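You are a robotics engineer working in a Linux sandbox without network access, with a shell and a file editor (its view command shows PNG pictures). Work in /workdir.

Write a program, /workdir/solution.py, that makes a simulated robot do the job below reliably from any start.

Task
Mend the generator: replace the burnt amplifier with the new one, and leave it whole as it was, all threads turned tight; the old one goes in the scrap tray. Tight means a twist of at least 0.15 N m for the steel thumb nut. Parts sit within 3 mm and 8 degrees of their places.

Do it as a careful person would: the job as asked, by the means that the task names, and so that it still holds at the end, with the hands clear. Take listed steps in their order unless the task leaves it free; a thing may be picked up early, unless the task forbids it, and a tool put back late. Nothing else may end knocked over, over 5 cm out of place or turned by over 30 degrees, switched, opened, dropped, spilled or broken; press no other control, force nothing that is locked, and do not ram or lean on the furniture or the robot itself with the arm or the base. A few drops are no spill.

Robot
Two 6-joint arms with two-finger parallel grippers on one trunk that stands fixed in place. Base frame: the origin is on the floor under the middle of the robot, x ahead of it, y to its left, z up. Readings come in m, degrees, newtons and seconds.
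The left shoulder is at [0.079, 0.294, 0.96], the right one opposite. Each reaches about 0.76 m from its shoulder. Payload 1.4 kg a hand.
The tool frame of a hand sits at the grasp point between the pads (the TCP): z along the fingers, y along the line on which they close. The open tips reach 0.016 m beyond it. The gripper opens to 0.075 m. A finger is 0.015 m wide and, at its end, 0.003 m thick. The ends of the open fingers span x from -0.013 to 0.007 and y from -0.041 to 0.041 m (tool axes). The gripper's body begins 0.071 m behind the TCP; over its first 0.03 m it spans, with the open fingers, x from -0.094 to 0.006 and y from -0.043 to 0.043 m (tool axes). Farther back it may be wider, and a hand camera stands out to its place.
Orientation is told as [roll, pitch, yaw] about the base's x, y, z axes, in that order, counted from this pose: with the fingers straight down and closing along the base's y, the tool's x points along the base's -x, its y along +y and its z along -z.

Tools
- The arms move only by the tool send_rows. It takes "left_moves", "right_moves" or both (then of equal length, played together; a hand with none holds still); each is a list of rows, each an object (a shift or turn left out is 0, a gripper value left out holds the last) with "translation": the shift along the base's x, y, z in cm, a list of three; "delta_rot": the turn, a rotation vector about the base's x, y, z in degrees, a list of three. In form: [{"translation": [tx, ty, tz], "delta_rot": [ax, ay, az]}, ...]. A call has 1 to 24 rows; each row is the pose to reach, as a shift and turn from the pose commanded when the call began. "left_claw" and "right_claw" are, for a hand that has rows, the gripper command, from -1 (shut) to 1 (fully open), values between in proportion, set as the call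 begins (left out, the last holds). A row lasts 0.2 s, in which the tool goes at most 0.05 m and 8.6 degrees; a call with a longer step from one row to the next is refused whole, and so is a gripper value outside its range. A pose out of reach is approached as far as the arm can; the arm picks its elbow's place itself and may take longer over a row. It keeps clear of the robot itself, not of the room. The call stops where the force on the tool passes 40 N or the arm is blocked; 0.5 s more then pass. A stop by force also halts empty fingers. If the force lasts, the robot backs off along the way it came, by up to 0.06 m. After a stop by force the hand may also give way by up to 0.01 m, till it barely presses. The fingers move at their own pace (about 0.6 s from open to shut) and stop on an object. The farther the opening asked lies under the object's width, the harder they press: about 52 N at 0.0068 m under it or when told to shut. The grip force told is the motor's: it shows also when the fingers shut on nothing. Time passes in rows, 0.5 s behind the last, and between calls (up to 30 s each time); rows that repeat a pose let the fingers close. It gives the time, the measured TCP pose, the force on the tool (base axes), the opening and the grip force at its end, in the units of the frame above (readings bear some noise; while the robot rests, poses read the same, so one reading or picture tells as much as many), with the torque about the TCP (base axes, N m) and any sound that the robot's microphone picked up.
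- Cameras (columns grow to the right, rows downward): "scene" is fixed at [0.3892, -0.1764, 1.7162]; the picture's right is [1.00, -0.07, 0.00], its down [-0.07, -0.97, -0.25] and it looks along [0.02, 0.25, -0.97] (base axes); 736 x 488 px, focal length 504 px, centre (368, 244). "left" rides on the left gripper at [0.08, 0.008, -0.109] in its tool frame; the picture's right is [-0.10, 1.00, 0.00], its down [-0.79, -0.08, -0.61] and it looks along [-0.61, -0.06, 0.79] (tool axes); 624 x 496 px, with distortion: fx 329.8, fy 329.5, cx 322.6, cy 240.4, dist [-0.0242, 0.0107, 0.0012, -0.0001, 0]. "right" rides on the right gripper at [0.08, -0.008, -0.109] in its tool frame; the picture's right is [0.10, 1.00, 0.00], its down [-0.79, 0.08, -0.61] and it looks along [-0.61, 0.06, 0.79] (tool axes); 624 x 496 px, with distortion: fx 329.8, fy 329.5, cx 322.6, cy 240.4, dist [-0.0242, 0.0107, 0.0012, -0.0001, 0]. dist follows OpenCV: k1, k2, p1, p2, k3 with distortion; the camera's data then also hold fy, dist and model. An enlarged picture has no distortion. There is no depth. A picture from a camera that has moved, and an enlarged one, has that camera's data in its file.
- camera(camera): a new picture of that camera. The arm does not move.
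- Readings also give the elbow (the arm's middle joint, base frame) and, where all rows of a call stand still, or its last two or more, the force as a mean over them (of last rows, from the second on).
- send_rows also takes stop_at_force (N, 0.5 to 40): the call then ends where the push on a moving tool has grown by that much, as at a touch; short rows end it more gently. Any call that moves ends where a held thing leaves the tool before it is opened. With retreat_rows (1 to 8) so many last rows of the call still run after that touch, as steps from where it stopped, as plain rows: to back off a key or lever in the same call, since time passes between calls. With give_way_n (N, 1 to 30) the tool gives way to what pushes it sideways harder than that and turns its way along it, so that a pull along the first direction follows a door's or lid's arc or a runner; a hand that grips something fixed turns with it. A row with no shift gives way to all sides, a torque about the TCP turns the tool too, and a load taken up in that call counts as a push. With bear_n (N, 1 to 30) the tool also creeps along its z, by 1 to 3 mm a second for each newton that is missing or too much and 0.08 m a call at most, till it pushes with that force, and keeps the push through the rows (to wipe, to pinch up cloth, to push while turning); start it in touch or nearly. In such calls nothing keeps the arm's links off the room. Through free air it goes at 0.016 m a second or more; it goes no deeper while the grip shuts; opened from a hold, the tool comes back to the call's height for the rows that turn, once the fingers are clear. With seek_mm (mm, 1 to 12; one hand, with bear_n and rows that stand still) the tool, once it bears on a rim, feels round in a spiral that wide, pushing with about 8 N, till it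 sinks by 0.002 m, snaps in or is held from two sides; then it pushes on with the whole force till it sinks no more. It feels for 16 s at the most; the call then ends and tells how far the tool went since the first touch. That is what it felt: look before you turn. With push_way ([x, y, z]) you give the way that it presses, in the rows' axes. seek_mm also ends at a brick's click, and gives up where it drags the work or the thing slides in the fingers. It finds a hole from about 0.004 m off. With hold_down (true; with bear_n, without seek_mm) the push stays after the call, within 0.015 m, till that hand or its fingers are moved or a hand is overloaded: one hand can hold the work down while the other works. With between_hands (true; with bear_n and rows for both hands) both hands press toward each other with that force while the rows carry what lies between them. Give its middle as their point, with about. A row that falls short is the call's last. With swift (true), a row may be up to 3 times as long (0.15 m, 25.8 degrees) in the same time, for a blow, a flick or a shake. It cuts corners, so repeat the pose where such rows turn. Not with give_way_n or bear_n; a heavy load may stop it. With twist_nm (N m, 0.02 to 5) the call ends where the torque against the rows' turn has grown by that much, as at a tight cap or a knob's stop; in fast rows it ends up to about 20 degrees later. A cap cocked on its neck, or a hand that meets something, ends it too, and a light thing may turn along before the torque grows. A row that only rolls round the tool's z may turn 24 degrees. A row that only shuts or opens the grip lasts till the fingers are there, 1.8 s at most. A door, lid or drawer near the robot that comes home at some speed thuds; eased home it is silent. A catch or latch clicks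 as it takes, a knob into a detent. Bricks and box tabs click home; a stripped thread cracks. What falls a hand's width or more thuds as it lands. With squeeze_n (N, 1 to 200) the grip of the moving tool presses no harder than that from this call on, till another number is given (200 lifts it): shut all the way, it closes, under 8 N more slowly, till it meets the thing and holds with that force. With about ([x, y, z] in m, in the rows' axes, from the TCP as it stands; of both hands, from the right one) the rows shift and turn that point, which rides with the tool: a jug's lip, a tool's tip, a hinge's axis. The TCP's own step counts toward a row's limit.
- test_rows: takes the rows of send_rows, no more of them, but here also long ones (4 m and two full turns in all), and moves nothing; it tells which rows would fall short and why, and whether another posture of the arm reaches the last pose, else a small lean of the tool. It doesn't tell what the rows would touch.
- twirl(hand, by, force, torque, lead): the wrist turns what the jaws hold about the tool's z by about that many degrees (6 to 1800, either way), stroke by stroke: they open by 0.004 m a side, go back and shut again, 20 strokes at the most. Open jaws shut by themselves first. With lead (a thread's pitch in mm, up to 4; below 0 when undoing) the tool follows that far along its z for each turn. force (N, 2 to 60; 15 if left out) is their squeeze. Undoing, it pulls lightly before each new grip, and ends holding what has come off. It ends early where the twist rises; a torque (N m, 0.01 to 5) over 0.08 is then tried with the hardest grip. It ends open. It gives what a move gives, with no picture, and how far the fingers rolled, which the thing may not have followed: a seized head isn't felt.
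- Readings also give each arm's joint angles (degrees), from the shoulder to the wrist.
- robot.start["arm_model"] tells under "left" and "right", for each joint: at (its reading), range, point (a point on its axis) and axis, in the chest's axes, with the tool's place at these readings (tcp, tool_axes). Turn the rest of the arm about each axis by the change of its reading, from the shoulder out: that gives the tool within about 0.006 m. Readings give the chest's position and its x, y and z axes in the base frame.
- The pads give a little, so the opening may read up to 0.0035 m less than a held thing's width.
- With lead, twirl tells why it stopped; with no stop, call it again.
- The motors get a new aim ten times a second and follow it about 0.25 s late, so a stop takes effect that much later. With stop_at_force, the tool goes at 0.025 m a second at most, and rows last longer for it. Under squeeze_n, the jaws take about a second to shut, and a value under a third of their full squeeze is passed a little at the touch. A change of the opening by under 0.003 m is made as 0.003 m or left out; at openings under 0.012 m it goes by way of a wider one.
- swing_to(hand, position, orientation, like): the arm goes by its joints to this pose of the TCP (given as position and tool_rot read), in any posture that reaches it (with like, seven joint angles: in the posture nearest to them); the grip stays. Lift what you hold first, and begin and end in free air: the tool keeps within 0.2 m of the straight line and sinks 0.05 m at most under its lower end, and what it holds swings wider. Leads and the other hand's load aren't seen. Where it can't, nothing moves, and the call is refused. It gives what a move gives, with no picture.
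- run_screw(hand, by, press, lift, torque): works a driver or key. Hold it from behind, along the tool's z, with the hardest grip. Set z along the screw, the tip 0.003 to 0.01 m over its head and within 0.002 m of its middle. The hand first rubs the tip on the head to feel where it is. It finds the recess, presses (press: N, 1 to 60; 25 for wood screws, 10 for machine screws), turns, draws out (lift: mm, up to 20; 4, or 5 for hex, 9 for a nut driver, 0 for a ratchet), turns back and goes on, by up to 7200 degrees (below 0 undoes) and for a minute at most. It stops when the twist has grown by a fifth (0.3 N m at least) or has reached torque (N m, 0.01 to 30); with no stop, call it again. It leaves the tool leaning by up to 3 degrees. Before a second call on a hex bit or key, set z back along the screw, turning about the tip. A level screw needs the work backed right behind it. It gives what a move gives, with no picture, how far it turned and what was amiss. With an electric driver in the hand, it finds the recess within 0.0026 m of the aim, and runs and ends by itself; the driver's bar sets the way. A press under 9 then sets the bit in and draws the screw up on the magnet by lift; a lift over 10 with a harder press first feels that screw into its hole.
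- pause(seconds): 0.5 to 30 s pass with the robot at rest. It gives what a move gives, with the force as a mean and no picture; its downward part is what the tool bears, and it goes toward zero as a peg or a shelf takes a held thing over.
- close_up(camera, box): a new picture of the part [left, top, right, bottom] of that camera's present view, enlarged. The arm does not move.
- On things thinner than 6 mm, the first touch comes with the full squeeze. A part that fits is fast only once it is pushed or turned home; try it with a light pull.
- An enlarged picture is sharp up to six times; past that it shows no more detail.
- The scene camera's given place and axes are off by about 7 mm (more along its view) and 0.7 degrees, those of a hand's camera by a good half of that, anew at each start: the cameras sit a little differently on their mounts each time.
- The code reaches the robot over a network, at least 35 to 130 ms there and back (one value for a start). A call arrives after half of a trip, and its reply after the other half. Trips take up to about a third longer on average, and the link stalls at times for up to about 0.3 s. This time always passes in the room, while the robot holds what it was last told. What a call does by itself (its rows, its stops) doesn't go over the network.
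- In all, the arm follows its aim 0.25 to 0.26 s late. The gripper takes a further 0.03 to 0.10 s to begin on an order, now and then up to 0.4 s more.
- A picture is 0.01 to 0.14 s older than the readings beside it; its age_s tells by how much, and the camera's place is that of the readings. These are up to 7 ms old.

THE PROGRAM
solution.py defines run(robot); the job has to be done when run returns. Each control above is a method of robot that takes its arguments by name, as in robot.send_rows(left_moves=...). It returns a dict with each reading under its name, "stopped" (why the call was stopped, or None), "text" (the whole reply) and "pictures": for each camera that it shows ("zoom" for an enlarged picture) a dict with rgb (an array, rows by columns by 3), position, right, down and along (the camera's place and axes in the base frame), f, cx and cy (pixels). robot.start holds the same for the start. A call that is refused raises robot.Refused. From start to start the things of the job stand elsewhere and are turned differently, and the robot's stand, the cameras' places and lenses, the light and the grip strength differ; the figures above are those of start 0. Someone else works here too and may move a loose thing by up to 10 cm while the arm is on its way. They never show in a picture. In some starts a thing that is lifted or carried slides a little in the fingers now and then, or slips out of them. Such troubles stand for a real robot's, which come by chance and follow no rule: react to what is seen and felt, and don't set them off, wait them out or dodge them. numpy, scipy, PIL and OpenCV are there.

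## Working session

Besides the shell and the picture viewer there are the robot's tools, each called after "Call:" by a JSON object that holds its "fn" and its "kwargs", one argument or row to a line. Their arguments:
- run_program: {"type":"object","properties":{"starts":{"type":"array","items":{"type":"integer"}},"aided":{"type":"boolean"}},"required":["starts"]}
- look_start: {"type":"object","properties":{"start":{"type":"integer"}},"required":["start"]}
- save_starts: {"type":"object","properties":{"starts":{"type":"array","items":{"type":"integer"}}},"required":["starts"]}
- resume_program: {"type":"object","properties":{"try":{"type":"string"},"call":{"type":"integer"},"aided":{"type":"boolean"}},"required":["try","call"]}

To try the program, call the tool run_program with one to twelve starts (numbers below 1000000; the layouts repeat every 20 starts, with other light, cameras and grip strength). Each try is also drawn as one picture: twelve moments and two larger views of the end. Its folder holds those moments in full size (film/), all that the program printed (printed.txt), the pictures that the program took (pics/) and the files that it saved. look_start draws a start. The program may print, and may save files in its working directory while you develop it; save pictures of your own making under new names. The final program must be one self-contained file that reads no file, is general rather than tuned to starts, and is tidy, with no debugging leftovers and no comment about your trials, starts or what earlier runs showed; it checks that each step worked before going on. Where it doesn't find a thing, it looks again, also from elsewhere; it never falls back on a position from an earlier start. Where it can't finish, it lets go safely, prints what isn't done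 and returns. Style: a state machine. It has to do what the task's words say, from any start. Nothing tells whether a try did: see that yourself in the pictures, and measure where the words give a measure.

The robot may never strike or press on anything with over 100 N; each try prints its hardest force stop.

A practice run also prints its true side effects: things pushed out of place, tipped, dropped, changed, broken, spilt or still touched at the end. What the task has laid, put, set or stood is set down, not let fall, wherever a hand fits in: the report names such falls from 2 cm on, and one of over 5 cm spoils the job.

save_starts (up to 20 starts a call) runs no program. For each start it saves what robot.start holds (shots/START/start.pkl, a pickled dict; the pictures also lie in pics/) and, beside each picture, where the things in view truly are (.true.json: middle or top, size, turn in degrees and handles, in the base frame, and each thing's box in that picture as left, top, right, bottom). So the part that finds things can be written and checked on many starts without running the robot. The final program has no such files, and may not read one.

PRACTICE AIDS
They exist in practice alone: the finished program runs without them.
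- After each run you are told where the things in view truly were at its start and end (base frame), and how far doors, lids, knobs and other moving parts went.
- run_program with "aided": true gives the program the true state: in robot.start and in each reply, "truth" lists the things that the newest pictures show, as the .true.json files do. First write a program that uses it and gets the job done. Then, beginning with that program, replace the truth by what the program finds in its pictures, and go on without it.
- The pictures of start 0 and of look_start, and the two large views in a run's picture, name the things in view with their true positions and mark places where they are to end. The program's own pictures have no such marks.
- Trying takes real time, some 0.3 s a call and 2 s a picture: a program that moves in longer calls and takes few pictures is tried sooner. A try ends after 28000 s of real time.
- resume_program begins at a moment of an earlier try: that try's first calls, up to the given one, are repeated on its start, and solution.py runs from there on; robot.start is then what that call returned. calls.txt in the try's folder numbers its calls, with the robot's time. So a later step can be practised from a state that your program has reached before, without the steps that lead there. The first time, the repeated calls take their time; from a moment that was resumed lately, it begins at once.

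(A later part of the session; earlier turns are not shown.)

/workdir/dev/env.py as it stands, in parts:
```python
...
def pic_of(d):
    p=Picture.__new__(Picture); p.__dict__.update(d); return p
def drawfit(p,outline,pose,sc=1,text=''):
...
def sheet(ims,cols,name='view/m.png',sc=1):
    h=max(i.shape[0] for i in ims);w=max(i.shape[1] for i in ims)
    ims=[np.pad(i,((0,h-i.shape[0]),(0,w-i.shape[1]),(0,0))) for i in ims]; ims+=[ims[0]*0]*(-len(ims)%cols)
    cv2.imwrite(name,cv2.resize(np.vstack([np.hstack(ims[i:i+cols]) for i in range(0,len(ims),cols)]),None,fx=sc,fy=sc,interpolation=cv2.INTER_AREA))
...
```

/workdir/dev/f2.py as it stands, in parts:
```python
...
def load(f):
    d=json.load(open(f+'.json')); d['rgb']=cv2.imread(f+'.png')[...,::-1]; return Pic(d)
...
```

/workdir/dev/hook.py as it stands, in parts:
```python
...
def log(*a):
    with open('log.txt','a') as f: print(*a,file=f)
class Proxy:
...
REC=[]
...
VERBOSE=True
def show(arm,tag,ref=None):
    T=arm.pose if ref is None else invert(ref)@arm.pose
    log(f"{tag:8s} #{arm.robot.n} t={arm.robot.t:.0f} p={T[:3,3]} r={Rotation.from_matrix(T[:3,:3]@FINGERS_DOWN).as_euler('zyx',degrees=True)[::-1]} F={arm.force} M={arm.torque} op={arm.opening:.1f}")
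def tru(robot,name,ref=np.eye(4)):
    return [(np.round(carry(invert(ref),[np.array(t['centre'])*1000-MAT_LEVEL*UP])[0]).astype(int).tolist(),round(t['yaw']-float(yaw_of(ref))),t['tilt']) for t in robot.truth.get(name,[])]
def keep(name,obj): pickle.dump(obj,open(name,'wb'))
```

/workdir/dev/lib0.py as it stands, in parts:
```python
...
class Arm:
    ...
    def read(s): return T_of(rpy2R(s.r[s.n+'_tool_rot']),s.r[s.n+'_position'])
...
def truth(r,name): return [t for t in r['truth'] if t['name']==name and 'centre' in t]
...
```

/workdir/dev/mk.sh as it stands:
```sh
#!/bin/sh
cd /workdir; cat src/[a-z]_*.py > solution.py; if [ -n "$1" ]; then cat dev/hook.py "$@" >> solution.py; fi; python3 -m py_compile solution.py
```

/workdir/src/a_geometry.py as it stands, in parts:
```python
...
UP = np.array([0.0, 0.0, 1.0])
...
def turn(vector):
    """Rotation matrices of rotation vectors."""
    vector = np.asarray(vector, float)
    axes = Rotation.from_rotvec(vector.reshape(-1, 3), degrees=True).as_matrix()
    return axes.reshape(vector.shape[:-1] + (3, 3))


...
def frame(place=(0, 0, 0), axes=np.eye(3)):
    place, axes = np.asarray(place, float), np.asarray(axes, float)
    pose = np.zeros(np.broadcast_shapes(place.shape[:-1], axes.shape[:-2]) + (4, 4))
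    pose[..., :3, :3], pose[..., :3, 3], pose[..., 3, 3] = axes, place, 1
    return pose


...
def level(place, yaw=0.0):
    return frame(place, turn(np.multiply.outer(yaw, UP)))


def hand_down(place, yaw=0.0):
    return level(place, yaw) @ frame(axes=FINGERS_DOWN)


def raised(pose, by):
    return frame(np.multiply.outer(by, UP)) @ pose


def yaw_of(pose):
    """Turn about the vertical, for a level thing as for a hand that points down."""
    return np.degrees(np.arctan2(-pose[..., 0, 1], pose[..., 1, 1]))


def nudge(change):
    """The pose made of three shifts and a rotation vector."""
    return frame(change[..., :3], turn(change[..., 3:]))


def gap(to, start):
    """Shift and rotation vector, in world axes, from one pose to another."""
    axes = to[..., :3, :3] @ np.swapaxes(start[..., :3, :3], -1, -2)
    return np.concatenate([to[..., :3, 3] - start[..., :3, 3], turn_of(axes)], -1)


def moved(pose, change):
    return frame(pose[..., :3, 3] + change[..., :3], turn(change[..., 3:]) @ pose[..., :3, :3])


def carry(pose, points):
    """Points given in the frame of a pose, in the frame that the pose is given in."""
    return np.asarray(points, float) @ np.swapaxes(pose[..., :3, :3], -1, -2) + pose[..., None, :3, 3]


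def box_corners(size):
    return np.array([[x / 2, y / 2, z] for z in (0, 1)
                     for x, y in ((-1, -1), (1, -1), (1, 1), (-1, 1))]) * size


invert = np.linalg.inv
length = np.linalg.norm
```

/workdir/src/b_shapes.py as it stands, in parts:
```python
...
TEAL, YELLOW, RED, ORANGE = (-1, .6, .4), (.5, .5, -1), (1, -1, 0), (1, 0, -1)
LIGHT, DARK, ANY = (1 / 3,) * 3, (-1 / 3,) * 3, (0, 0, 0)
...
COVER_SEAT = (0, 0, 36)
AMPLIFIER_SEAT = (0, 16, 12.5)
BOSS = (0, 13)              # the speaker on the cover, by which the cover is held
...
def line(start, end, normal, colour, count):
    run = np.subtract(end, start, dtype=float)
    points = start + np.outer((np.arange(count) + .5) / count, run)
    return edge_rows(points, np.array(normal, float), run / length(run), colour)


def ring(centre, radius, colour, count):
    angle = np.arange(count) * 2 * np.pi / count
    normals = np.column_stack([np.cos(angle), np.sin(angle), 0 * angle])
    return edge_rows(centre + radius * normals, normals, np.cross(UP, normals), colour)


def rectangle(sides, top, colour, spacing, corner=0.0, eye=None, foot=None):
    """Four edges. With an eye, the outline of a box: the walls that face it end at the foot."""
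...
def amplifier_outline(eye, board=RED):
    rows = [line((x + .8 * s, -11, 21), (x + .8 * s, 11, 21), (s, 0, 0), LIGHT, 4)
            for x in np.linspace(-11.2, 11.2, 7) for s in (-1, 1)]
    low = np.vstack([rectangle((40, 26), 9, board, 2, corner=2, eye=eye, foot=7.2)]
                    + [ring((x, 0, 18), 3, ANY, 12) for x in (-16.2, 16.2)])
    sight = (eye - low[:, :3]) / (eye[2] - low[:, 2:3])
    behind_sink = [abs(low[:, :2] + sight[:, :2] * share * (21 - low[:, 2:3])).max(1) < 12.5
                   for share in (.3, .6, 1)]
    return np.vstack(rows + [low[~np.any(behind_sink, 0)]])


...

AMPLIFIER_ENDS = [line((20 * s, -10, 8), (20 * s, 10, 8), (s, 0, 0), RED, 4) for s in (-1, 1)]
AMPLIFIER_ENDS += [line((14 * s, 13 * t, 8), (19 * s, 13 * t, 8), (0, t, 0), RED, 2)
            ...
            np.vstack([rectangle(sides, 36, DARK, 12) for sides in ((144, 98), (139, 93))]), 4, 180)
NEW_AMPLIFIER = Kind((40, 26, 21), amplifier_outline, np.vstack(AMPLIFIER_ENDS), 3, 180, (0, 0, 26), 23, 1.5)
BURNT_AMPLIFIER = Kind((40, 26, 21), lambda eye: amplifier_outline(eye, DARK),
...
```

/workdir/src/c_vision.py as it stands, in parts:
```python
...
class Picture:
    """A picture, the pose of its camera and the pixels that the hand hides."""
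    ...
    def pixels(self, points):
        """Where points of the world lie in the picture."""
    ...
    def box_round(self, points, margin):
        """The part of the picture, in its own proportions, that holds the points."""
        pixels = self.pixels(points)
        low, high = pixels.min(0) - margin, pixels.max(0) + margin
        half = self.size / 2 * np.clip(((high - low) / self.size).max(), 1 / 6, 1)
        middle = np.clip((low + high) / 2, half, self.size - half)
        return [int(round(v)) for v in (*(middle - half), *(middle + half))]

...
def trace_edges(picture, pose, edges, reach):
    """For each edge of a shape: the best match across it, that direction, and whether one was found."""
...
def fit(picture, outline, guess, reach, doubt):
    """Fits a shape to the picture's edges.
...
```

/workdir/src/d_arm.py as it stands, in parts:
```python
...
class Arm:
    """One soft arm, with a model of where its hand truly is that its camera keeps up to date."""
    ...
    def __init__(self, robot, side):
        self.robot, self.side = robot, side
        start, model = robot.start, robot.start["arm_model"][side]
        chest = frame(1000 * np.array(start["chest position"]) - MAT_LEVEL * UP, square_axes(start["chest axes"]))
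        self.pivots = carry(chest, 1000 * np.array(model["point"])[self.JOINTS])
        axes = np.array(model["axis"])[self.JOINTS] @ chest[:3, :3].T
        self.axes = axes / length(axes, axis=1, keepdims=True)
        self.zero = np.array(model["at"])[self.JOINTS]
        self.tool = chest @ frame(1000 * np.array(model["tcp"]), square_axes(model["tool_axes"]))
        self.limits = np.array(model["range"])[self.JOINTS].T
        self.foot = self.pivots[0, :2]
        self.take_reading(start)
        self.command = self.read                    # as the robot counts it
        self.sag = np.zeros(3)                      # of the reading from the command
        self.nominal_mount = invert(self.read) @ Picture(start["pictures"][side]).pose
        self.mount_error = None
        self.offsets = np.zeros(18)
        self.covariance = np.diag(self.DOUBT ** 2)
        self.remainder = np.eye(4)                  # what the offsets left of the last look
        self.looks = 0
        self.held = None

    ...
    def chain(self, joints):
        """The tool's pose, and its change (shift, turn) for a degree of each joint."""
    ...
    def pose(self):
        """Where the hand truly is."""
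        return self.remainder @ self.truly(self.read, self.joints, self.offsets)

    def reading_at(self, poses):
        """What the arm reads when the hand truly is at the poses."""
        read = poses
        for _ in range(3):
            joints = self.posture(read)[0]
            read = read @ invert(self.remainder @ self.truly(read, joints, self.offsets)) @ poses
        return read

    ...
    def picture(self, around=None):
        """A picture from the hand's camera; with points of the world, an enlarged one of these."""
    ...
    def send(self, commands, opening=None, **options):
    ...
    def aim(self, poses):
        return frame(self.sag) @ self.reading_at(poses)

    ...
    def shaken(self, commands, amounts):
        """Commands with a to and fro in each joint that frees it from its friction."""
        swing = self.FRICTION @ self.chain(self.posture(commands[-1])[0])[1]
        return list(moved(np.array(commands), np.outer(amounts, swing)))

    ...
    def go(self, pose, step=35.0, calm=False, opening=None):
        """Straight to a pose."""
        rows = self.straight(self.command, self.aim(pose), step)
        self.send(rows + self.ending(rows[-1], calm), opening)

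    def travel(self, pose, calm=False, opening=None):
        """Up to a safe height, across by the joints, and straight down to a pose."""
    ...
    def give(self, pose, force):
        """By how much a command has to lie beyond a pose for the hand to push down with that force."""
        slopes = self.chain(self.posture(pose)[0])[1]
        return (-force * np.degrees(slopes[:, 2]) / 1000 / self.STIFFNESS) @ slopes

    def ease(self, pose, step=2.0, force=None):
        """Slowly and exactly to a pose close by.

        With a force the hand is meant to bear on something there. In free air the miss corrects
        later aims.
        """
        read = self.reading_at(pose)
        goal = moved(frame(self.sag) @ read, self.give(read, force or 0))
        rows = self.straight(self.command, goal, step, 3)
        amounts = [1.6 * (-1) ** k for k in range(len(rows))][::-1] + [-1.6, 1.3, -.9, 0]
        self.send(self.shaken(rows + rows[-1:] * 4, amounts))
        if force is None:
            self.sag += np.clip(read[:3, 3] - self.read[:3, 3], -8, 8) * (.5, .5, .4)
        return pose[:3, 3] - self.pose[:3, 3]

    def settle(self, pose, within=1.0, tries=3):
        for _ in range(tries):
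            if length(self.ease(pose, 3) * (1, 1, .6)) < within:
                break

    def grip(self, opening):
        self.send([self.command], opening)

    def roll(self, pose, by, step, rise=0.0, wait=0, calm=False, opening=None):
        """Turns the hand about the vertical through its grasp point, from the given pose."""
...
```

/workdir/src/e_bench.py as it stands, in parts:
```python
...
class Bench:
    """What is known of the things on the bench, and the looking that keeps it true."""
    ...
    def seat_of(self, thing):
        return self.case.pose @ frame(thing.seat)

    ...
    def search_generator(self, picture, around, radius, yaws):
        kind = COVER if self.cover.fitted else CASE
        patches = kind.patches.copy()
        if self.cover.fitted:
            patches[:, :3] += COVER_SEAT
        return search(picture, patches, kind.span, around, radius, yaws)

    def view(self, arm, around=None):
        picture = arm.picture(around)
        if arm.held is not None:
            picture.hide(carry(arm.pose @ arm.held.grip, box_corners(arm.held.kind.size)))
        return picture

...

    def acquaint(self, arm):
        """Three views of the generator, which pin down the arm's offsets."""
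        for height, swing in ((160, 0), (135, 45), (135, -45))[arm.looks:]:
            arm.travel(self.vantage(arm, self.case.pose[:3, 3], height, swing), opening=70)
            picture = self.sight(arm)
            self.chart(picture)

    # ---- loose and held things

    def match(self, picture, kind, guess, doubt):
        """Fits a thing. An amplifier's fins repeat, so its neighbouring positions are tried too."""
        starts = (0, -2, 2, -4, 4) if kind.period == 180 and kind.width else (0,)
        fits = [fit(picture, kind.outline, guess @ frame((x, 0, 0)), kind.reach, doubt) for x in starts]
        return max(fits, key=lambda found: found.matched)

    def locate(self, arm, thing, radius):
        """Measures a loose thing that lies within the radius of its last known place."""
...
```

Call:
{"fn": "resume_program", "kwargs": {
  "try": "011_start15",
  "call": 305,
  "aided": true
}}

```text
start 15: the program crashed; ended at 758 s after 157 calls; force stops 0; side effects: none; picture: runs/014_start15/film.png
truly, at the start (base frame, m): generator cover middle [0.407, 0.088, 0.79], turned -45.0 degrees; amplifier middle [0.543, 0.113, 0.756], turned 109.0 degrees; steel thumb nut middle [0.385, 0.149, 0.792], turned -45.0 degrees; steel thumb nut middle [0.467, 0.067, 0.792], turned -45.0 degrees; ribbed knob middle [0.366, 0.09, 0.794], turned -45.0 degrees; ribbed knob middle [0.408, 0.047, 0.794], turned -45.0 degrees; scrap tray top [0.615, -0.064, 0.75], turned 135.0 degrees; generator case middle [0.407, 0.088, 0.771], turned -45.0 degrees; repair work board middle [0.421, 0.103, 0.747], turned -45.0 degrees; scrap tray middle [0.615, -0.064, 0.758], turned -45.0 degrees; generator leaflet middle [0.652, 0.261, 0.873], turned -46.0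 degrees; folded club t-shirt middle [0.232, 0.567, 0.771], turned -44.0 degrees; folded club t-shirt middle [0.235, 0.576, 0.75], turned -46.0 degrees
truly, at the end (base frame, m): generator cover middle [0.315, 0.314, 0.754], turned -46.0 degrees; amplifier middle [0.418, 0.1, 0.769], turned 135.0 degrees; steel thumb nut middle [0.475, 0.255, 0.759], turned 49.0 degrees; steel thumb nut middle [0.551, -0.034, 0.759], turned -46.0 degrees; ribbed knob middle [0.269, 0.114, 0.754], turned -45.0 degrees; ribbed knob middle [0.231, 0.152, 0.754], turned -45.0 degrees; burnt amplifier middle [0.317, 0.033, 0.756], turned -45.0 degrees; scrap tray top [0.615, -0.064, 0.75], turned 135.0 degrees; generator case middle [0.407, 0.089, 0.771], turned -45.0 degrees; repair work board middle [0.421, 0.102, 0.747], turned -45.0 degrees; scrap tray middle [0.615, -0.064, 0.758], turned -45.0 degrees; generator leaflet middle [0.652, 0.261, 0.873], turned -46.0 degrees
Traceback (most recent call last):
  File "solution.py", line 816, in run
    dev_try(B,L,t,15,[(2.5,0,0),(0,1.7,0),(-1.2,0,0),(0,0,0)],P)
    ~~~~~~~^^^^^^^^^^^^^^^^^^^^^^^^^^^^^^^^^^^^^^^^^^^^^^^^^^^^^
  File "solution.py", line 781, in dev_try
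    L.travel(raised(B.seat_of(t),entry+8)@invert(t.grip),True); B.sight(L); B.regard(L)
                                                                ~~~~~~~^^^
  File "solution.py", line 668, in sight
    raise Trouble("the generator is not where it was")
<run_path>.Trouble: the generator is not where it was
```

```bash
cd /workdir; cut -c1-200 runs/014_start15/log.txt
```

```text
   !! 19 heard: pop
pull     #19 t=562 p=[ 7.55 17.91 63.76] r=[ 1.17 -2.57  0.1 ] F=[-2.   0.6 -0.3] M=[-0.07 -0.01  0.  ] op=23.0
room 33.37729041823167 23.023749543153876
locate new amplifier True [ 82.2  112.09  -1.4   -0.07  -0.39 -25.83]
locate new amplifier True [ 83.06 111.18  -1.45  -0.23  -0.46 -26.01]
took     #33 t=588 p=[ 81.53 110.78  22.29] r=[ -8.16 -16.48 -27.31] F=[ 0.6 -0.3  0.3] M=[0.02 0.01 0.02] op=24.8
regard True [-1.4   1.42 -2.23  0.17  0.85 -0.08] [-1.29  0.27 -2.18 -0.97  0.53  1.13]
locate new amplifier True [  47.57 -103.38   -1.48   -0.     -1.03    0.28]
locate new amplifier True [  48.15 -102.58   -2.32   -0.05   -2.1     0.33]
took     #49 t=615 p=[  46.65 -102.19   23.71] r=[ 0.56 -3.14  0.27] F=[-1.1  1.7  0.1] M=[-0.02 -0.03 -0.01] op=24.8
regard True [-0.07 -0.92 -0.04  0.6   1.04 -0.09] [ 1.97 -0.04 -3.03  1.69  2.21 -0.46]
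  aligned 3 [ 0.73 -0.59  0.62]
off (2, 0, 0) #67 [ 3.53  1.16  6.71  0.4  -1.33 -0.04] F [ 1.2 -1.5  6.3] op 24.8
  aligned 3 [ 1.54 -0.17  1.96]
off (-1.2, 0, 0) #79 [ 0.39  1.09  6.58  0.62 -1.06 -0.06] F [0.  0.1 4.4] op 24.8
  aligned 3 [-0.14  0.08  0.97]
off (0, 2.2, 0) #90 [ 0.44  2.38  6.67  0.81 -1.35 -0.19] F [ 0.3 -1.   3.6] op 24.8
  aligned 3 [-0.95  1.24 -0.75]
off (0, -1.3, 0) #102 [ 1.49 -1.69  6.86  0.42 -1.44 -0.13] F [-2.5  1.6  3.6] op 24.8
  aligned 2 [-0.2  -0.09 -0.07]
off (0.6, 0, 0) #111 [ 4.16  0.79  6.89  0.62 -1.72  0.03] F [ 0.5 -0.5  3.4] op 24.8
  aligned 3 [-0.75  1.38  0.38]
off (0, 0, 0) #123 [ 0.39  0.38  5.66  0.36 -1.24 -0.01] F [0.1 0.  3.6] op 24.8
push 5 #124 [ 0.38 -0.31  5.01  0.56 -1.13  0.09] F [-0.4  0.   4.6] op 24.8
push 8 #125 [-0.02  0.17  3.42  0.56 -1.03  0.19] F [ 0.3 -0.1  9.1] op 24.8
push 11 #126 [-0.17  0.66  1.64  0.55 -0.83  0.18] F [ 2.3 -2.1 13.1] op 24.8
   !! 127 heard: snap
push 14 #127 [ 0.1  -0.53 -1.43  0.55 -0.63 -0.12] F [ 2.7 -1.8 13.1] op 24.8
push 18 #128 [-0.45 -0.33 -2.12  0.35 -0.34  0.07] F [-1.4  0.9 16.8] op 24.8
[([0, 16, 23], 180, 0)] [([0, 0, 25], 0, 0)]
locate cover False [-207.   22.    0.    0.    0.    0.]
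locate cover False [-207.   22.    0.    0.    0.    0.]
took     #153 t=750 p=[-208.09   34.79   21.78] r=[ 0.74 -1.02 -0.07] F=[ 0.4 -0.6  0.2] M=[-0.02  0.04  0.  ] op=0.0
regard False [-0.91 -0.14 -0.37  0.74  1.02  0.03] [-0.91 -0.14 -0.37  0.74  1.02  0.03]
```

```bash
cd /workdir && cat > dev/t3.py <<'EOF'
exec(open('dev/env.py').read())
R=pickle.load(open('runs/014_start15/rec.pkl','rb'))
class Rb: start=pickle.load(open('shots/15/start.pkl','rb'))
A=Arm(Rb,'left')
for n,s,c,r,q,F,M,op,T in R:
    if 52<=n<=123:
        S=A.chain(q)[1]; dq=np.linalg.solve(S.T,gap(c,r)); g=gap(c,r)
        print(n,dq,'  ',np.r_[turn(45*UP)@g[:3]], r[2,3].round(1))
print(S[:,:3]@turn(-45*UP))
P=[(n,pic_of(d),T) for n,d,T in pickle.load(open('runs/014_start15/pics.pkl','rb'))]
G=level((407,88.5,0),-45); ims=[]
for n,p,T in P[1:5]:
    g=G@frame(AMPLIFIER_SEAT) if 'seated' in n else T@invert(hand_down((0,0,24)))
    f=Bench.match(None,p,NEW_AMPLIFIER,g,[2,2,2,1,1,2]); print(n,f.matched,f.seen,gap(invert(g)@f.pose,np.eye(4))); ims.append(drawfit(p,NEW_AMPLIFIER.outline,f.pose))
sheet(ims,2)
EOF
python3 dev/t3.py
```

```text
54 [ 0.02  1.58  0.02 -0.45 -0.31  0.17]    [ -2.39  -1.81 -11.11] 49.6
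58 [ 0.1   2.08 -0.2  -0.35 -0.36  0.06]    [ -2.77  -2.54 -13.72] 47.0
60 [ 0.13  1.81 -0.12 -0.62 -0.16  0.26]    [ -1.57  -2.07 -12.23] 44.6
62 [ 0.13  1.94 -0.38 -0.52 -0.33  0.09]    [ -0.63  -2.22 -12.2 ] 44.5
64 [ 0.12  1.86 -0.2  -0.51 -0.44  0.27]    [ -1.51  -2.84 -12.37] 45.0
65 [ 0.04  1.9  -0.02 -0.55 -0.31  0.19]    [ -2.87  -2.11 -13.29] 41.9
66 [ 0.18  3.05  0.29 -1.14 -0.42  0.23]    [ -5.3   -4.08 -22.5 ] 41.6
68 [ 0.22  1.46 -0.31 -0.4  -0.28  0.1 ]    [-0.05 -2.53 -9.1 ] 46.0
70 [ 0.02  1.63 -0.38 -0.03 -0.34  0.32]    [-1.99 -1.9  -9.77] 42.7
72 [ 0.1   1.56 -0.1  -0.51 -0.29  0.4 ]    [ -1.37  -2.24 -10.47] 44.2
74 [-0.05  1.61 -0.55 -0.25 -0.34  0.15]    [-0.17 -0.77 -9.13] 43.4
76 [ 0.05  1.69 -0.47 -0.31 -0.26  0.2 ]    [-0.42 -1.42 -9.96] 45.0
77 [-0.06  1.86 -0.26 -0.24 -0.48 -0.01]    [ -2.58  -1.65 -11.95] 43.1
78 [ 0.03  2.57  0.46 -1.22 -0.57  0.09]    [ -4.75  -3.22 -19.76] 41.5
80 [ 0.15  1.46 -0.41 -0.45 -0.2   0.25]    [ 0.6  -1.73 -8.74] 47.6
82 [ 0.03  1.68 -0.03 -0.38 -0.38  0.19]    [ -2.62  -2.23 -11.63] 46.8
84 [ 0.1   1.65  0.11 -0.25 -0.25  0.23]    [ -3.94  -2.69 -11.87] 46.1
86 [ 0.07  1.43  0.15 -0.46 -0.3   0.07]    [ -2.81  -2.16 -10.54] 44.4
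88 [ 0.09  1.85 -0.34 -0.19 -0.32  0.04]    [ -2.15  -2.2  -11.53] 41.6
89 [ 0.05  2.85  0.17 -0.91 -0.55  0.12]    [ -5.11  -3.43 -20.5 ] 41.1
91 [-0.03  1.4  -0.63  0.15 -0.4   0.03]    [-0.59 -1.17 -7.32] 45.4
93 [ 0.16  1.63 -0.38 -0.04 -0.39  0.25]    [-1.62 -2.96 -9.81] 44.1
95 [ 0.25  1.69 -0.33 -0.52 -0.23  0.23]    [ -0.05  -2.75 -10.57] 45.2
97 [ 0.16  1.73 -0.18 -0.26 -0.29  0.1 ]    [ -2.25  -2.69 -11.34] 45.9
99 [ 0.1   1.7  -0.19 -0.4  -0.32  0.17]    [ -1.66  -2.22 -11.12] 45.3
100 [ 0.09  1.79  0.32 -0.8  -0.28  0.17]    [ -3.39  -2.49 -13.74] 43.8
101 [ 0.16  2.98  0.01 -0.85 -0.29  0.14]    [ -4.79  -3.39 -20.78] 41.4
103 [ 0.02  1.32 -0.26 -0.41 -0.37  0.17]    [-0.18 -1.45 -8.3 ] 46.5
105 [ 0.01  1.7  -0.06 -0.73 -0.42  0.15]    [ -1.18  -1.74 -11.8 ] 46.1
107 [ 0.09  1.75 -0.23 -0.48 -0.4   0.43]    [ -1.14  -2.51 -11.38] 45.2
109 [ 0.11  2.01 -0.14 -0.2  -0.23  0.24]    [ -3.73  -2.63 -13.36] 43.2
110 [ 0.02  2.85  0.41 -0.75 -0.36  0.06]    [ -7.44  -3.2  -21.42] 41.8
112 [-0.08  1.4  -0.37 -0.52 -0.4  -0.12]    [ 0.51 -0.37 -8.53] 46.1
114 [-0.04  1.72 -0.35 -0.22 -0.37 -0.04]    [ -1.77  -1.19 -10.67] 44.5
116 [ 0.03  1.64 -0.07 -0.42 -0.39  0.23]    [ -2.22  -2.1  -11.21] 45.3
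118 [-0.01  1.62 -0.09 -0.23 -0.32  0.19]    [ -2.94  -1.77 -10.9 ] 44.9
120 [-0.04  1.5   0.02 -0.52 -0.36  0.18]    [ -2.12  -1.43 -10.57] 44.7
121 [-0.02  1.8   0.02 -0.29 -0.44  0.19]    [ -3.87  -2.27 -12.6 ] 42.9
122 [-0.07  2.7   0.23 -1.   -0.26  0.06]    [ -5.13  -1.65 -19.65] 40.5
[[ 1.9  -6.92  0.  ]
 [-2.94 -0.74 -6.82]
 [-6.05 -1.53 -3.51]
 [-4.11 -1.04  0.41]
 [-0.72  2.81  0.14]
 [ 0.03 -0.77 -0.01]]
new held 0.8556701030927835 0.8818181818181818 [-1.91  0.12  0.98 -0.28  1.84  1.41]
new seated 0.81 1.0 [ 1.48  0.66 -1.93  0.39 -1.25  0.08]
new seated 0.8809523809523809 1.0 [ 0.26  0.3  -0.09  0.46 -0.91 -0.5 ]
new seated 0.8888888888888888 1.0 [ 0.08  0.11  0.31 -0.09 -0.41 -0.37]
```

View /workdir/view/m.png

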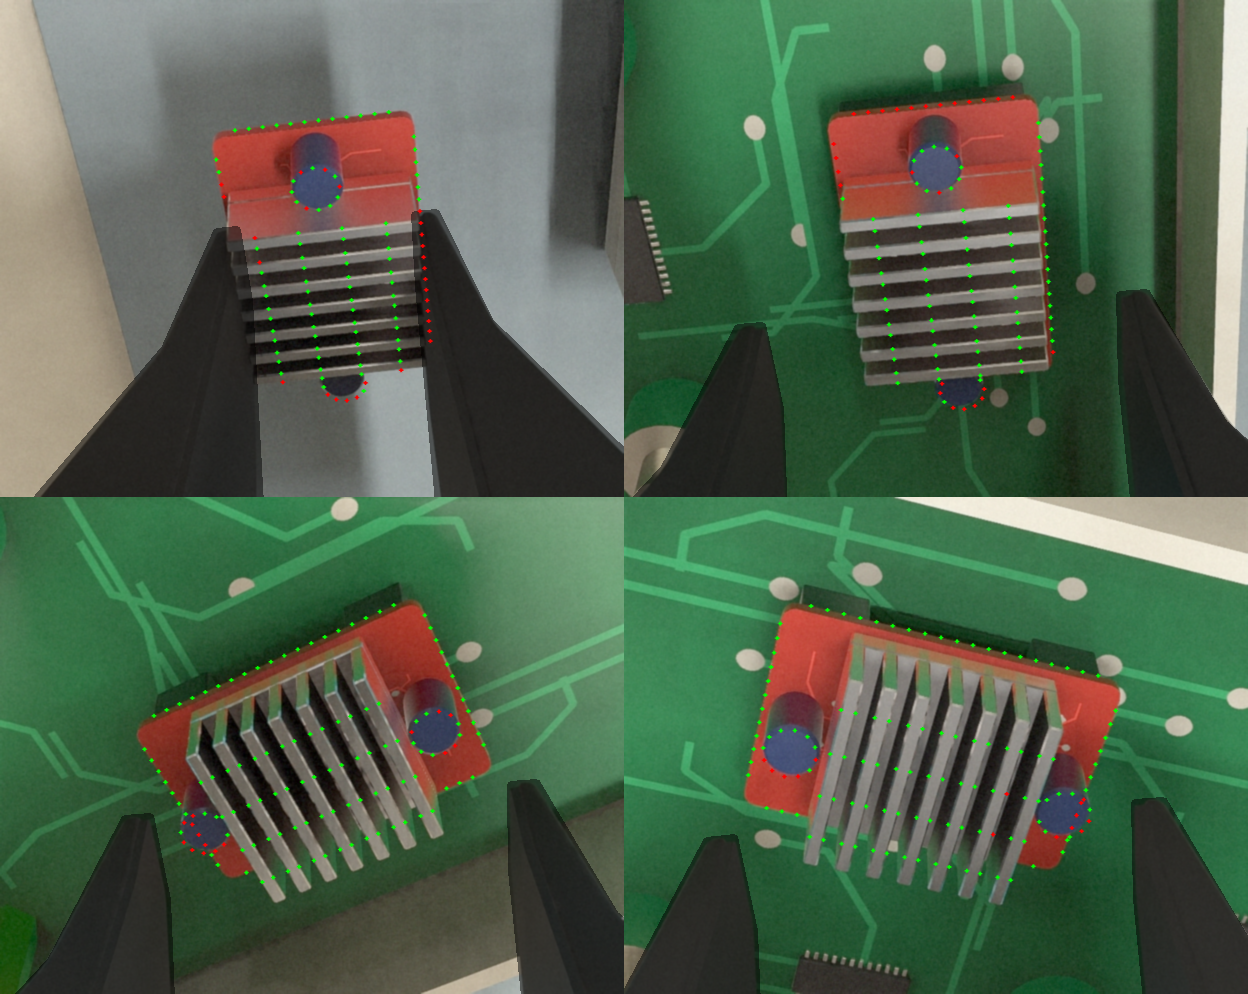

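```bash
cd /workdir && cat > dev/t4.py <<'EOF'
exec(open('dev/env.py').read())
from scipy.optimize import least_squares
P=[(n,pic_of(d),T) for n,d,T in pickle.load(open('runs/014_start15/pics.pkl','rb'))]
G=level((407,88.5,0),-45); S=G@frame(AMPLIFIER_SEAT)
pics=[(p,RED) for n,p,T in P[2:5]]
D=pickle.load(open('dev/inside.pkl','rb')); p=Picture(D[6][0]); f=fit(p,case_outline,G@frame((-6,0,0)),10,[15,15,20,5,5,5]); p.pose=G@invert(f.pose)@p.pose; print(f.matched); pics.append((p,DARK))
names='fx ft fz bx by bt bf cx cz cr fy'.split(); x0=np.array([11.2,.8,21,20,13,9,7.2,16.2,18,3,12])
def model(x,eye,col,ref=None):
    fx,ft,fz,bx,by,bt,bf,cx,cz,cr,fy=x
    rows=[line((a+ft*s,-11,fz),(a+ft*s,11,fz),(s,0,0),LIGHT,8) for a in np.linspace(-fx,fx,7) for s in(-1,1)]
    r=rectangle((40,26),9,col,1,corner=2,eye=eye,foot=7.2); r[:,2]=np.where(r[:,2]>8,bt,bf); r[:,:3]+=r[:,3:6]*(bx-20,by-13,0)
    rows+=[r]+[ring((a,0,cz),cr,ANY,24) for a in(-cx,cx)]
    rows+=[line((a-.4,s*fy,fz),(a+.4,s*fy,fz),(0,s,0),ANY,1) for a in np.linspace(-fx,fx,7) for s in(-1,1) if s*eye[1]<-12]
    return np.vstack(rows)
x=np.r_[x0,np.zeros(6*len(pics))]
for reach in (8,6,4,3,3):
    M=[]
    for i,(p,c) in enumerate(pics):
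        T=S@nudge(x[11+6*i:17+6*i]); eye=carry(invert(T),p.pose[None,:3,3])[0]; e=model(x[:11],eye,c)
        m,a,ok=trace_edges(p,T,e,reach if i<3 else reach/2)
        sight=(eye-e[:,:3])/(eye[2]-e[:,2:3]); ok&=~np.any([(abs(e[:,:2]+sight[:,:2]*k*(21-e[:,2:3])).max(1)<12.5)&(e[:,2]<20) for k in(.3,.6,1)],0)
        M.append((eye,m,a,ok))
    def res(x):
        o=[]
        for i,((p,c),(eye,m,a,ok)) in enumerate(zip(pics,M)):
            d=x[11+6*i:17+6*i]; o+=[(((p.pixels(carry(S@nudge(d),model(x[:11],eye,c)[:,:3]))-m)*a).sum(1))[ok],d/[.3,.3,.3,.1,.1,.4]]
        return np.concatenate(o)
    r=least_squares(res,x,loss='cauchy',f_scale=.8); x=r.x
print(dict(zip(names,x[:11].round(2)))); print(x[11:].reshape(-1,6)); print(np.median(abs(r.fun)))
EOF
python3 dev/t4.py; tail -3 runs/014_start15/calls.txt; sed -n 358,362p runs/014_start15/calls.txt
```

```text
1.0
{'fx': np.float64(11.22), 'ft': np.float64(0.77), 'fz': np.float64(21.29), 'bx': np.float64(20.03), 'by': np.float64(13.02), 'bt': np.float64(9.46), 'bf': np.float64(9.6), 'cx': np.float64(16.0), 'cz': np.float64(17.49), 'cr': np.float64(3.18), 'fy': np.float64(12.05)}
[[-0.3   0.36  0.    0.02 -0.04 -0.34]
 [ 0.04  0.05 -0.02  0.57 -0.55 -0.45]
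 [ 0.08  0.26  0.04  0.   -0.57 -0.34]
 [-0.   -0.   -0.02 -0.01 -0.01 -0.  ]]
0.20961148248088568
460 752.8 s close_up
461 757.6 s send_rows
462 757.6 s camera
358 618.0 s close_up
359 622.8 s send_rows
360 622.9 s camera
361 622.9 s close_up
362 623.0 s camera
```

```bash
cd /workdir && python3 - <<'EOF'
p='src/b_shapes.py'; s=open(p).read()
s=s.replace("line((x + .8 * s, -11, 21), (x + .8 * s, 11, 21)","line((x + .76 * s, -11, 21), (x + .76 * s, 11, 21)").replace("np.linspace(-11.2, 11.2, 7)","np.linspace(-11.23, 11.23, 7)")
s=s.replace("rectangle((40, 26), 9, board, 2, corner=2, eye=eye, foot=7.2)","rectangle((40, 26), 9.2, board, 2, corner=2)").replace("ring((x, 0, 18), 3, ANY, 12) for x in (-16.2, 16.2)","ring((x, 0, 17.2), 3.18, ANY, 16) for x in (-16, 16)")
s=s.replace("AMPLIFIER_SEAT = (0, 16, 12.5)","AMPLIFIER_SEAT = (0, 16, 12.8)")
s=s.replace(", 8), (",", 9), (").replace(", 8), (s",", 9), (s")
s=s.replace("(0, 0, 26), 23, 1.5","(0, 0, 26.5), 24, 1.5")
open(p,'w').write(s)
p='src/d_arm.py'; s=open(p).read()
s=s.replace("self.sag = np.zeros(3)                      # of the reading from the command","self.sag = np.zeros(6)                      # of the reading from the command")
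s=s.replace("return frame(self.sag) @ self.reading_at(poses)","return moved(self.reading_at(poses), self.sag)")
s=s.replace("goal = moved(frame(self.sag) @ read, self.give(read, force or 0))","goal = moved(read, self.sag + self.give(read, force or 0))")
s=s.replace("self.sag += np.clip(read[:3, 3] - self.read[:3, 3], -8, 8) * (.5, .5, .4)","self.sag += np.clip(gap(read, self.read), -8, 8) * (.5, .5, .4, .4, .4, .4)")
open(p,'w').write(s)
p='src/e_bench.py'; s=open(p).read()
s=s.replace("    # ---- loose and held things\n",'''    def scene(self, box=None):
        if box is None:
            return Picture(self.robot.camera(camera="scene")["pictures"]["scene"])
        return Picture(self.robot.close_up(camera="scene", box=box)["pictures"]["zoom"])

    def rest(self, arm):
        """Takes an arm back and to its own side, out of the way and out of the scene's view."""
        side = np.sign(arm.foot[1])
        pose = hand_down((*(arm.foot + (130, 150 * side)), 205), 49 * side)
        if length(arm.pose[:3, 3] - pose[:3, 3]) > 40:
            arm.travel(pose)

    # ---- loose and held things
''')
open(p,'w').write(s)
EOF
grep -n "AMPLIFIER_ENDS" -A1 src/b_shapes.py | head -8; grep -n "def tray_outline" -A1 src/b_shapes.py
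cat > dev/x3.py <<'EOF'
def run(robot):
    global VERBOSE
    robot=Proxy(robot); L=Arm(robot,'left'); R=Arm(robot,'right'); B=Bench(robot,[L,R]); P=[]
    B.chart=lambda p:P.append(('chart',p,None))
    try:
        B.rest(L); B.rest(R); pic=B.scene(); P.append(('scene',pic,None))
        sc,g=B.search_generator(pic,level((400,50,0)),400,range(0,360,5))
        z=B.scene(pic.box_round(carry(g,box_corners((170,124,57))),10)); f=fit(z,B.generator_outline,g,8,[10,10,5,1,1,6])
        log('gen',sc,f.matched,f.seen,gap(f.pose,np.eye(4)),tru(robot,'generator case'))
        B.case.pose=G=level(f.pose[:3,3]*(1,1,0),yaw_of(f.pose))
        B.acquaint(R); B.rest(R); B.acquaint(L); VERBOSE=False
        rng=np.random.default_rng(0); K=G@hand_down((-40,0,95),0); L.travel(K,True); L.settle(K)
        base=Arm.FRICTION.copy()
        for name,fr,tail,rep in (('old',base,[-1.6,1.3,-.9,0],1),('big',[.3,.9,-.75,.55,.45,.5],[-1.6,1.3,-.9,0],1),('long',[.3,.9,-.75,.55,.45,.5],[-1.6,1.45,-1.3,1.15,-1,.85,-.7,.5,0],1),('slow',[.25,.7,-.5,.45,.4,.45],[-1.6,1.3,-1,.7,-.4,0],2)):
            L.FRICTION=np.array(fr); D=[]
            for i in range(7):
                c=L.aim(frame(rng.normal(0,2,3))@K); am=np.repeat([1.6]+tail,rep); L.send(L.shaken([c]*len(am),am))
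                S=L.chain(L.joints)[1]; g=gap(c,L.read); D.append(np.r_[np.linalg.solve(S.T,g),turn(45*UP)@g[:3]])
            log(name,np.std(D,0,ddof=1))
        L.FRICTION=base
        n=B.nuts[0]; K=B.seat_of(n)@hand_down((0,0,19),10)
        L.travel(raised(K,22),True,42); B.sight(L); P.append(('nut open',L.picture(carry(B.seat_of(n),box_corners((36,36,14)))),L.pose)); L.settle(raised(K,18)); L.settle(K)
        for sq in (8,15,30,200):
            L.send([L.command],0,squeeze_n=sq); T=K; o=[]
            if sq==8: B.sight(L); P.append(('nut held',L.picture(carry(B.seat_of(n),box_corners((36,36,14)))),L.pose))
            y0=yaw_of(L.read)
            for k in range(5):
                T=L.roll(T,-2,2); o.append((round(float(yaw_of(L.read)-y0),1),float(L.torque[2])))
            B.sight(L); log('sq',sq,robot.last.get('left_grip_force'),round(L.opening,1),o,'rel yaw',round(float(yaw_of(L.pose)-yaw_of(K)),1),tru(robot,'generator case'))
            L.grip(42); L.roll(T,10,8,calm=True); B.sight(L); L.settle(K)
        K=G@hand_down((0,13,58),yaw_of(L.pose)+45); K=G@hand_down((0,13,58),90)
        L.travel(raised(K,20),True,68); B.sight(L); L.settle(K); L.grip(0)
        for f in (4,8,12,16,20):
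            L.ease(K,4,-f); show(L,f'lift{f}',G)
            if L.pose[2,3]>58+12: break
        L.picture(); log(tru(robot,'generator case'),robot.truth.get('generator case',[{}])[0].get('tilt'))
        L.ease(K,3,0); L.grip(68); L.go(raised(K,40))
    finally:
        keep('pics.pkl',[(n,p.__dict__,T) for n,p,T in P]); keep('rec.pkl',REC); keep('G.pkl',B.case.pose)
EOF
dev/mk.sh dev/x3.py
```

```text
122:AMPLIFIER_ENDS = [line((20 * s, -10, 9), (20 * s, 10, 9), (s, 0, 0), RED, 4) for s in (-1, 1)]
123:AMPLIFIER_ENDS += [line((14 * s, 13 * t, 9), (19 * s, 13 * t, 9), (0, t, 0), RED, 2)
124-                   for s in (-1, 1) for t in (-1, 1)]
125:AMPLIFIER_ENDS += [line((12.5 * s, 6 * t, 9), (12.5 * s, 12 * t, 9), (-s, 0, 0), RED, 1)
126-                   for s in (-1, 1) for t in (-1, 1)]
--
135:NEW_AMPLIFIER = Kind((40, 26, 21), amplifier_outline, np.vstack(AMPLIFIER_ENDS), 3, 180, (0, 0, 26.5), 24, 1.5)
136-BURNT_AMPLIFIER = Kind((40, 26, 21), lambda eye: amplifier_outline(eye, DARK),
81:def tray_outline(eye):
82-    return rectangle((96, 86), 24, ORANGE, 4, corner=8, eye=eye, foot=0)
```

Call:
{"fn": "run_program", "kwargs": {
  "starts": [5,14,16,2],
  "aided": true
}}

```text
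start 5: the program ran to its end; ended at 202 s after 121 calls; force stops 0; side effects: none; picture: runs/015_start5/film.png
truly, at the start (base frame, m): generator cover middle [0.407, 0.018, 0.79], turned -45.0 degrees; amplifier middle [0.464, -0.147, 0.756], turned -36.0 degrees; steel thumb nut middle [0.385, 0.078, 0.792], turned -45.0 degrees; steel thumb nut middle [0.467, -0.004, 0.792], turned -45.0 degrees; ribbed knob middle [0.366, 0.019, 0.794], turned -45.0 degrees; ribbed knob middle [0.408, -0.023, 0.794], turned -45.0 degrees; scrap tray top [0.615, -0.134, 0.75], turned 135.0 degrees; generator case middle [0.407, 0.018, 0.771], turned -45.0 degrees; repair work board middle [0.421, 0.032, 0.747], turned -45.0 degrees; generator leaflet middle [0.619, 0.282, 0.873], turned -41.0 degrees; scrap tray middle [0.615, -0.134, 0.758], turned -45.0 degrees; folded club t-shirt middle [0.232, 0.496, 0.771], turned -44.0 degrees; folded club t-shirt middle [0.235, 0.506, 0.75], turned -46.0 degrees
truly, at the end (base frame, m): generator cover middle [0.411, 0.021, 0.79], turned -45.0 degrees; amplifier middle [0.464, -0.147, 0.756], turned -36.0 degrees; steel thumb nut middle [0.39, 0.082, 0.792], turned -70.0 degrees; steel thumb nut middle [0.472, 0.0, 0.792], turned -45.0 degrees; ribbed knob middle [0.37, 0.022, 0.794], turned -45.0 degrees; ribbed knob middle [0.413, -0.02, 0.794], turned -45.0 degrees; scrap tray top [0.615, -0.134, 0.75], turned 135.0 degrees; generator case middle [0.411, 0.021, 0.771], turned -45.0 degrees; repair work board middle [0.421, 0.032, 0.747], turned -45.0 degrees; scrap tray middle [0.615, -0.134, 0.758], turned -45.0 degrees; generator leaflet middle [0.619, 0.282, 0.873], turned -41.0 degrees

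start 14: the program ran to its end; ended at 205 s after 120 calls; force stops 0; side effects: none; picture: runs/015_start14/film.png
truly, at the start (base frame, m): generator cover middle [0.301, 0.124, 0.79], turned -45.0 degrees; amplifier middle [0.43, -0.061, 0.756], turned 115.0 degrees; steel thumb nut middle [0.279, 0.185, 0.792], turned -45.0 degrees; steel thumb nut middle [0.361, 0.103, 0.792], turned -45.0 degrees; ribbed knob middle [0.26, 0.125, 0.794], turned -45.0 degrees; ribbed knob middle [0.302, 0.083, 0.794], turned -45.0 degrees; scrap tray top [0.472, 0.087, 0.75], turned 61.0 degrees; generator case middle [0.301, 0.124, 0.771], turned -45.0 degrees; generator leaflet middle [0.553, 0.35, 0.873], turned -56.0 degrees; repair work board middle [0.315, 0.138, 0.747], turned -45.0 degrees; scrap tray middle [0.472, 0.087, 0.758], turned -119.0 degrees; folded club t-shirt middle [0.125, 0.602, 0.771], turned -44.0 degrees
truly, at the end (base frame, m): generator cover middle [0.3, 0.131, 0.79], turned -46.0 degrees; amplifier middle [0.43, -0.061, 0.756], turned 115.0 degrees; steel thumb nut middle [0.28, 0.192, 0.792], turned -72.0 degrees; steel thumb nut middle [0.361, 0.109, 0.792], turned -46.0 degrees; ribbed knob middle [0.259, 0.133, 0.794], turned -46.0 degrees; ribbed knob middle [0.301, 0.09, 0.794], turned -46.0 degrees; scrap tray top [0.472, 0.087, 0.75], turned 61.0 degrees; generator case middle [0.3, 0.131, 0.771], turned -46.0 degrees; repair work board middle [0.315, 0.138, 0.747], turned -45.0 degrees; scrap tray middle [0.472, 0.087, 0.758], turned -119.0 degrees; generator leaflet middle [0.553, 0.35, 0.873], turned -56.0 degrees

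start 16: the program crashed; ended at 11 s after 6 calls; force stops 0; side effects: none; picture: runs/015_start16/film.png
truly, at the start (base frame, m): generator cover middle [0.477, 0.018, 0.79], turned -45.0 degrees; amplifier middle [0.431, 0.157, 0.756], turned -30.0 degrees; steel thumb nut middle [0.456, 0.078, 0.792], turned -45.0 degrees; steel thumb nut middle [0.538, -0.004, 0.792], turned -45.0 degrees; ribbed knob middle [0.436, 0.019, 0.794], turned -45.0 degrees; ribbed knob middle [0.479, -0.023, 0.794], turned -45.0 degrees; scrap tray top [0.635, -0.041, 0.75], turned -4.0 degrees; generator case middle [0.477, 0.018, 0.771], turned -45.0 degrees; repair work board middle [0.491, 0.032, 0.747], turned -45.0 degrees; folded club t-shirt middle [0.302, 0.496, 0.771], turned -44.0 degrees; generator leaflet middle [0.668, 0.26, 0.873], turned -44.0 degrees; folded club t-shirt middle [0.305, 0.506, 0.75], turned -46.0 degrees; scrap tray middle [0.635, -0.041, 0.758], turned 176.0 degrees
truly, at the end (base frame, m): generator cover middle [0.477, 0.018, 0.79], turned -45.0 degrees; amplifier middle [0.431, 0.157, 0.756], turned -30.0 degrees; steel thumb nut middle [0.456, 0.078, 0.792], turned -45.0 degrees; steel thumb nut middle [0.538, -0.004, 0.792], turned -45.0 degrees; ribbed knob middle [0.436, 0.019, 0.794], turned -45.0 degrees; ribbed knob middle [0.479, -0.023, 0.794], turned -45.0 degrees; scrap tray top [0.635, -0.041, 0.75], turned -4.0 degrees; generator case middle [0.477, 0.018, 0.771], turned -45.0 degrees; folded club t-shirt middle [0.302, 0.496, 0.771], turned -44.0 degrees; repair work board middle [0.491, 0.032, 0.747], turned -45.0 degrees; folded club t-shirt middle [0.305, 0.506, 0.75], turned -46.0 degrees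; scrap tray middle [0.635, -0.041, 0.758], turned 176.0 degrees; generator leaflet middle [0.668, 0.26, 0.873], turned -44.0 degrees
Traceback (most recent call last):
  File "solution.py", line 788, in run
    B.acquaint(R); B.rest(R); B.acquaint(L); VERBOSE=False
    ~~~~~~~~~~^^^
  File "solution.py", line 686, in acquaint
    picture = self.sight(arm)
  File "solution.py", line 668, in sight
    raise Trouble("the generator is not where it was")
<run_path>.Trouble: the generator is not where it was

start 2: the program ran to its end; ended at 196 s after 117 calls; force stops 0; side effects: none; picture: runs/015_start2/film.png
truly, at the start (base frame, m): generator cover middle [0.336, 0.088, 0.79], turned -45.0 degrees; amplifier middle [0.431, -0.111, 0.756], turned 12.0 degrees; steel thumb nut middle [0.315, 0.149, 0.792], turned -45.0 degrees; steel thumb nut middle [0.397, 0.067, 0.792], turned -45.0 degrees; ribbed knob middle [0.295, 0.09, 0.794], turned -45.0 degrees; ribbed knob middle [0.337, 0.047, 0.794], turned -45.0 degrees; scrap tray top [0.488, 0.024, 0.75], turned 19.0 degrees; generator leaflet middle [0.487, 0.379, 0.873], turned -43.0 degrees; generator case middle [0.336, 0.088, 0.771], turned -45.0 degrees; repair work board middle [0.35, 0.103, 0.747], turned -45.0 degrees; scrap tray middle [0.488, 0.024, 0.758], turned -161.0 degrees; folded club t-shirt middle [0.161, 0.567, 0.771], turned -44.0 degrees; folded club t-shirt middle [0.164, 0.576, 0.75], turned -46.0 degrees
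truly, at the end (base frame, m): generator cover middle [0.339, 0.092, 0.79], turned -45.0 degrees; amplifier middle [0.431, -0.111, 0.756], turned 12.0 degrees; steel thumb nut middle [0.318, 0.152, 0.792], turned -70.0 degrees; steel thumb nut middle [0.4, 0.07, 0.792], turned -45.0 degrees; ribbed knob middle [0.298, 0.093, 0.794], turned -45.0 degrees; ribbed knob middle [0.34, 0.05, 0.794], turned -45.0 degrees; scrap tray top [0.488, 0.024, 0.75], turned 19.0 degrees; generator case middle [0.339, 0.092, 0.771], turned -45.0 degrees; repair work board middle [0.35, 0.103, 0.747], turned -45.0 degrees; scrap tray middle [0.488, 0.024, 0.758], turned -161.0 degrees; generator leaflet middle [0.487, 0.379, 0.873], turned -43.0 degrees
```

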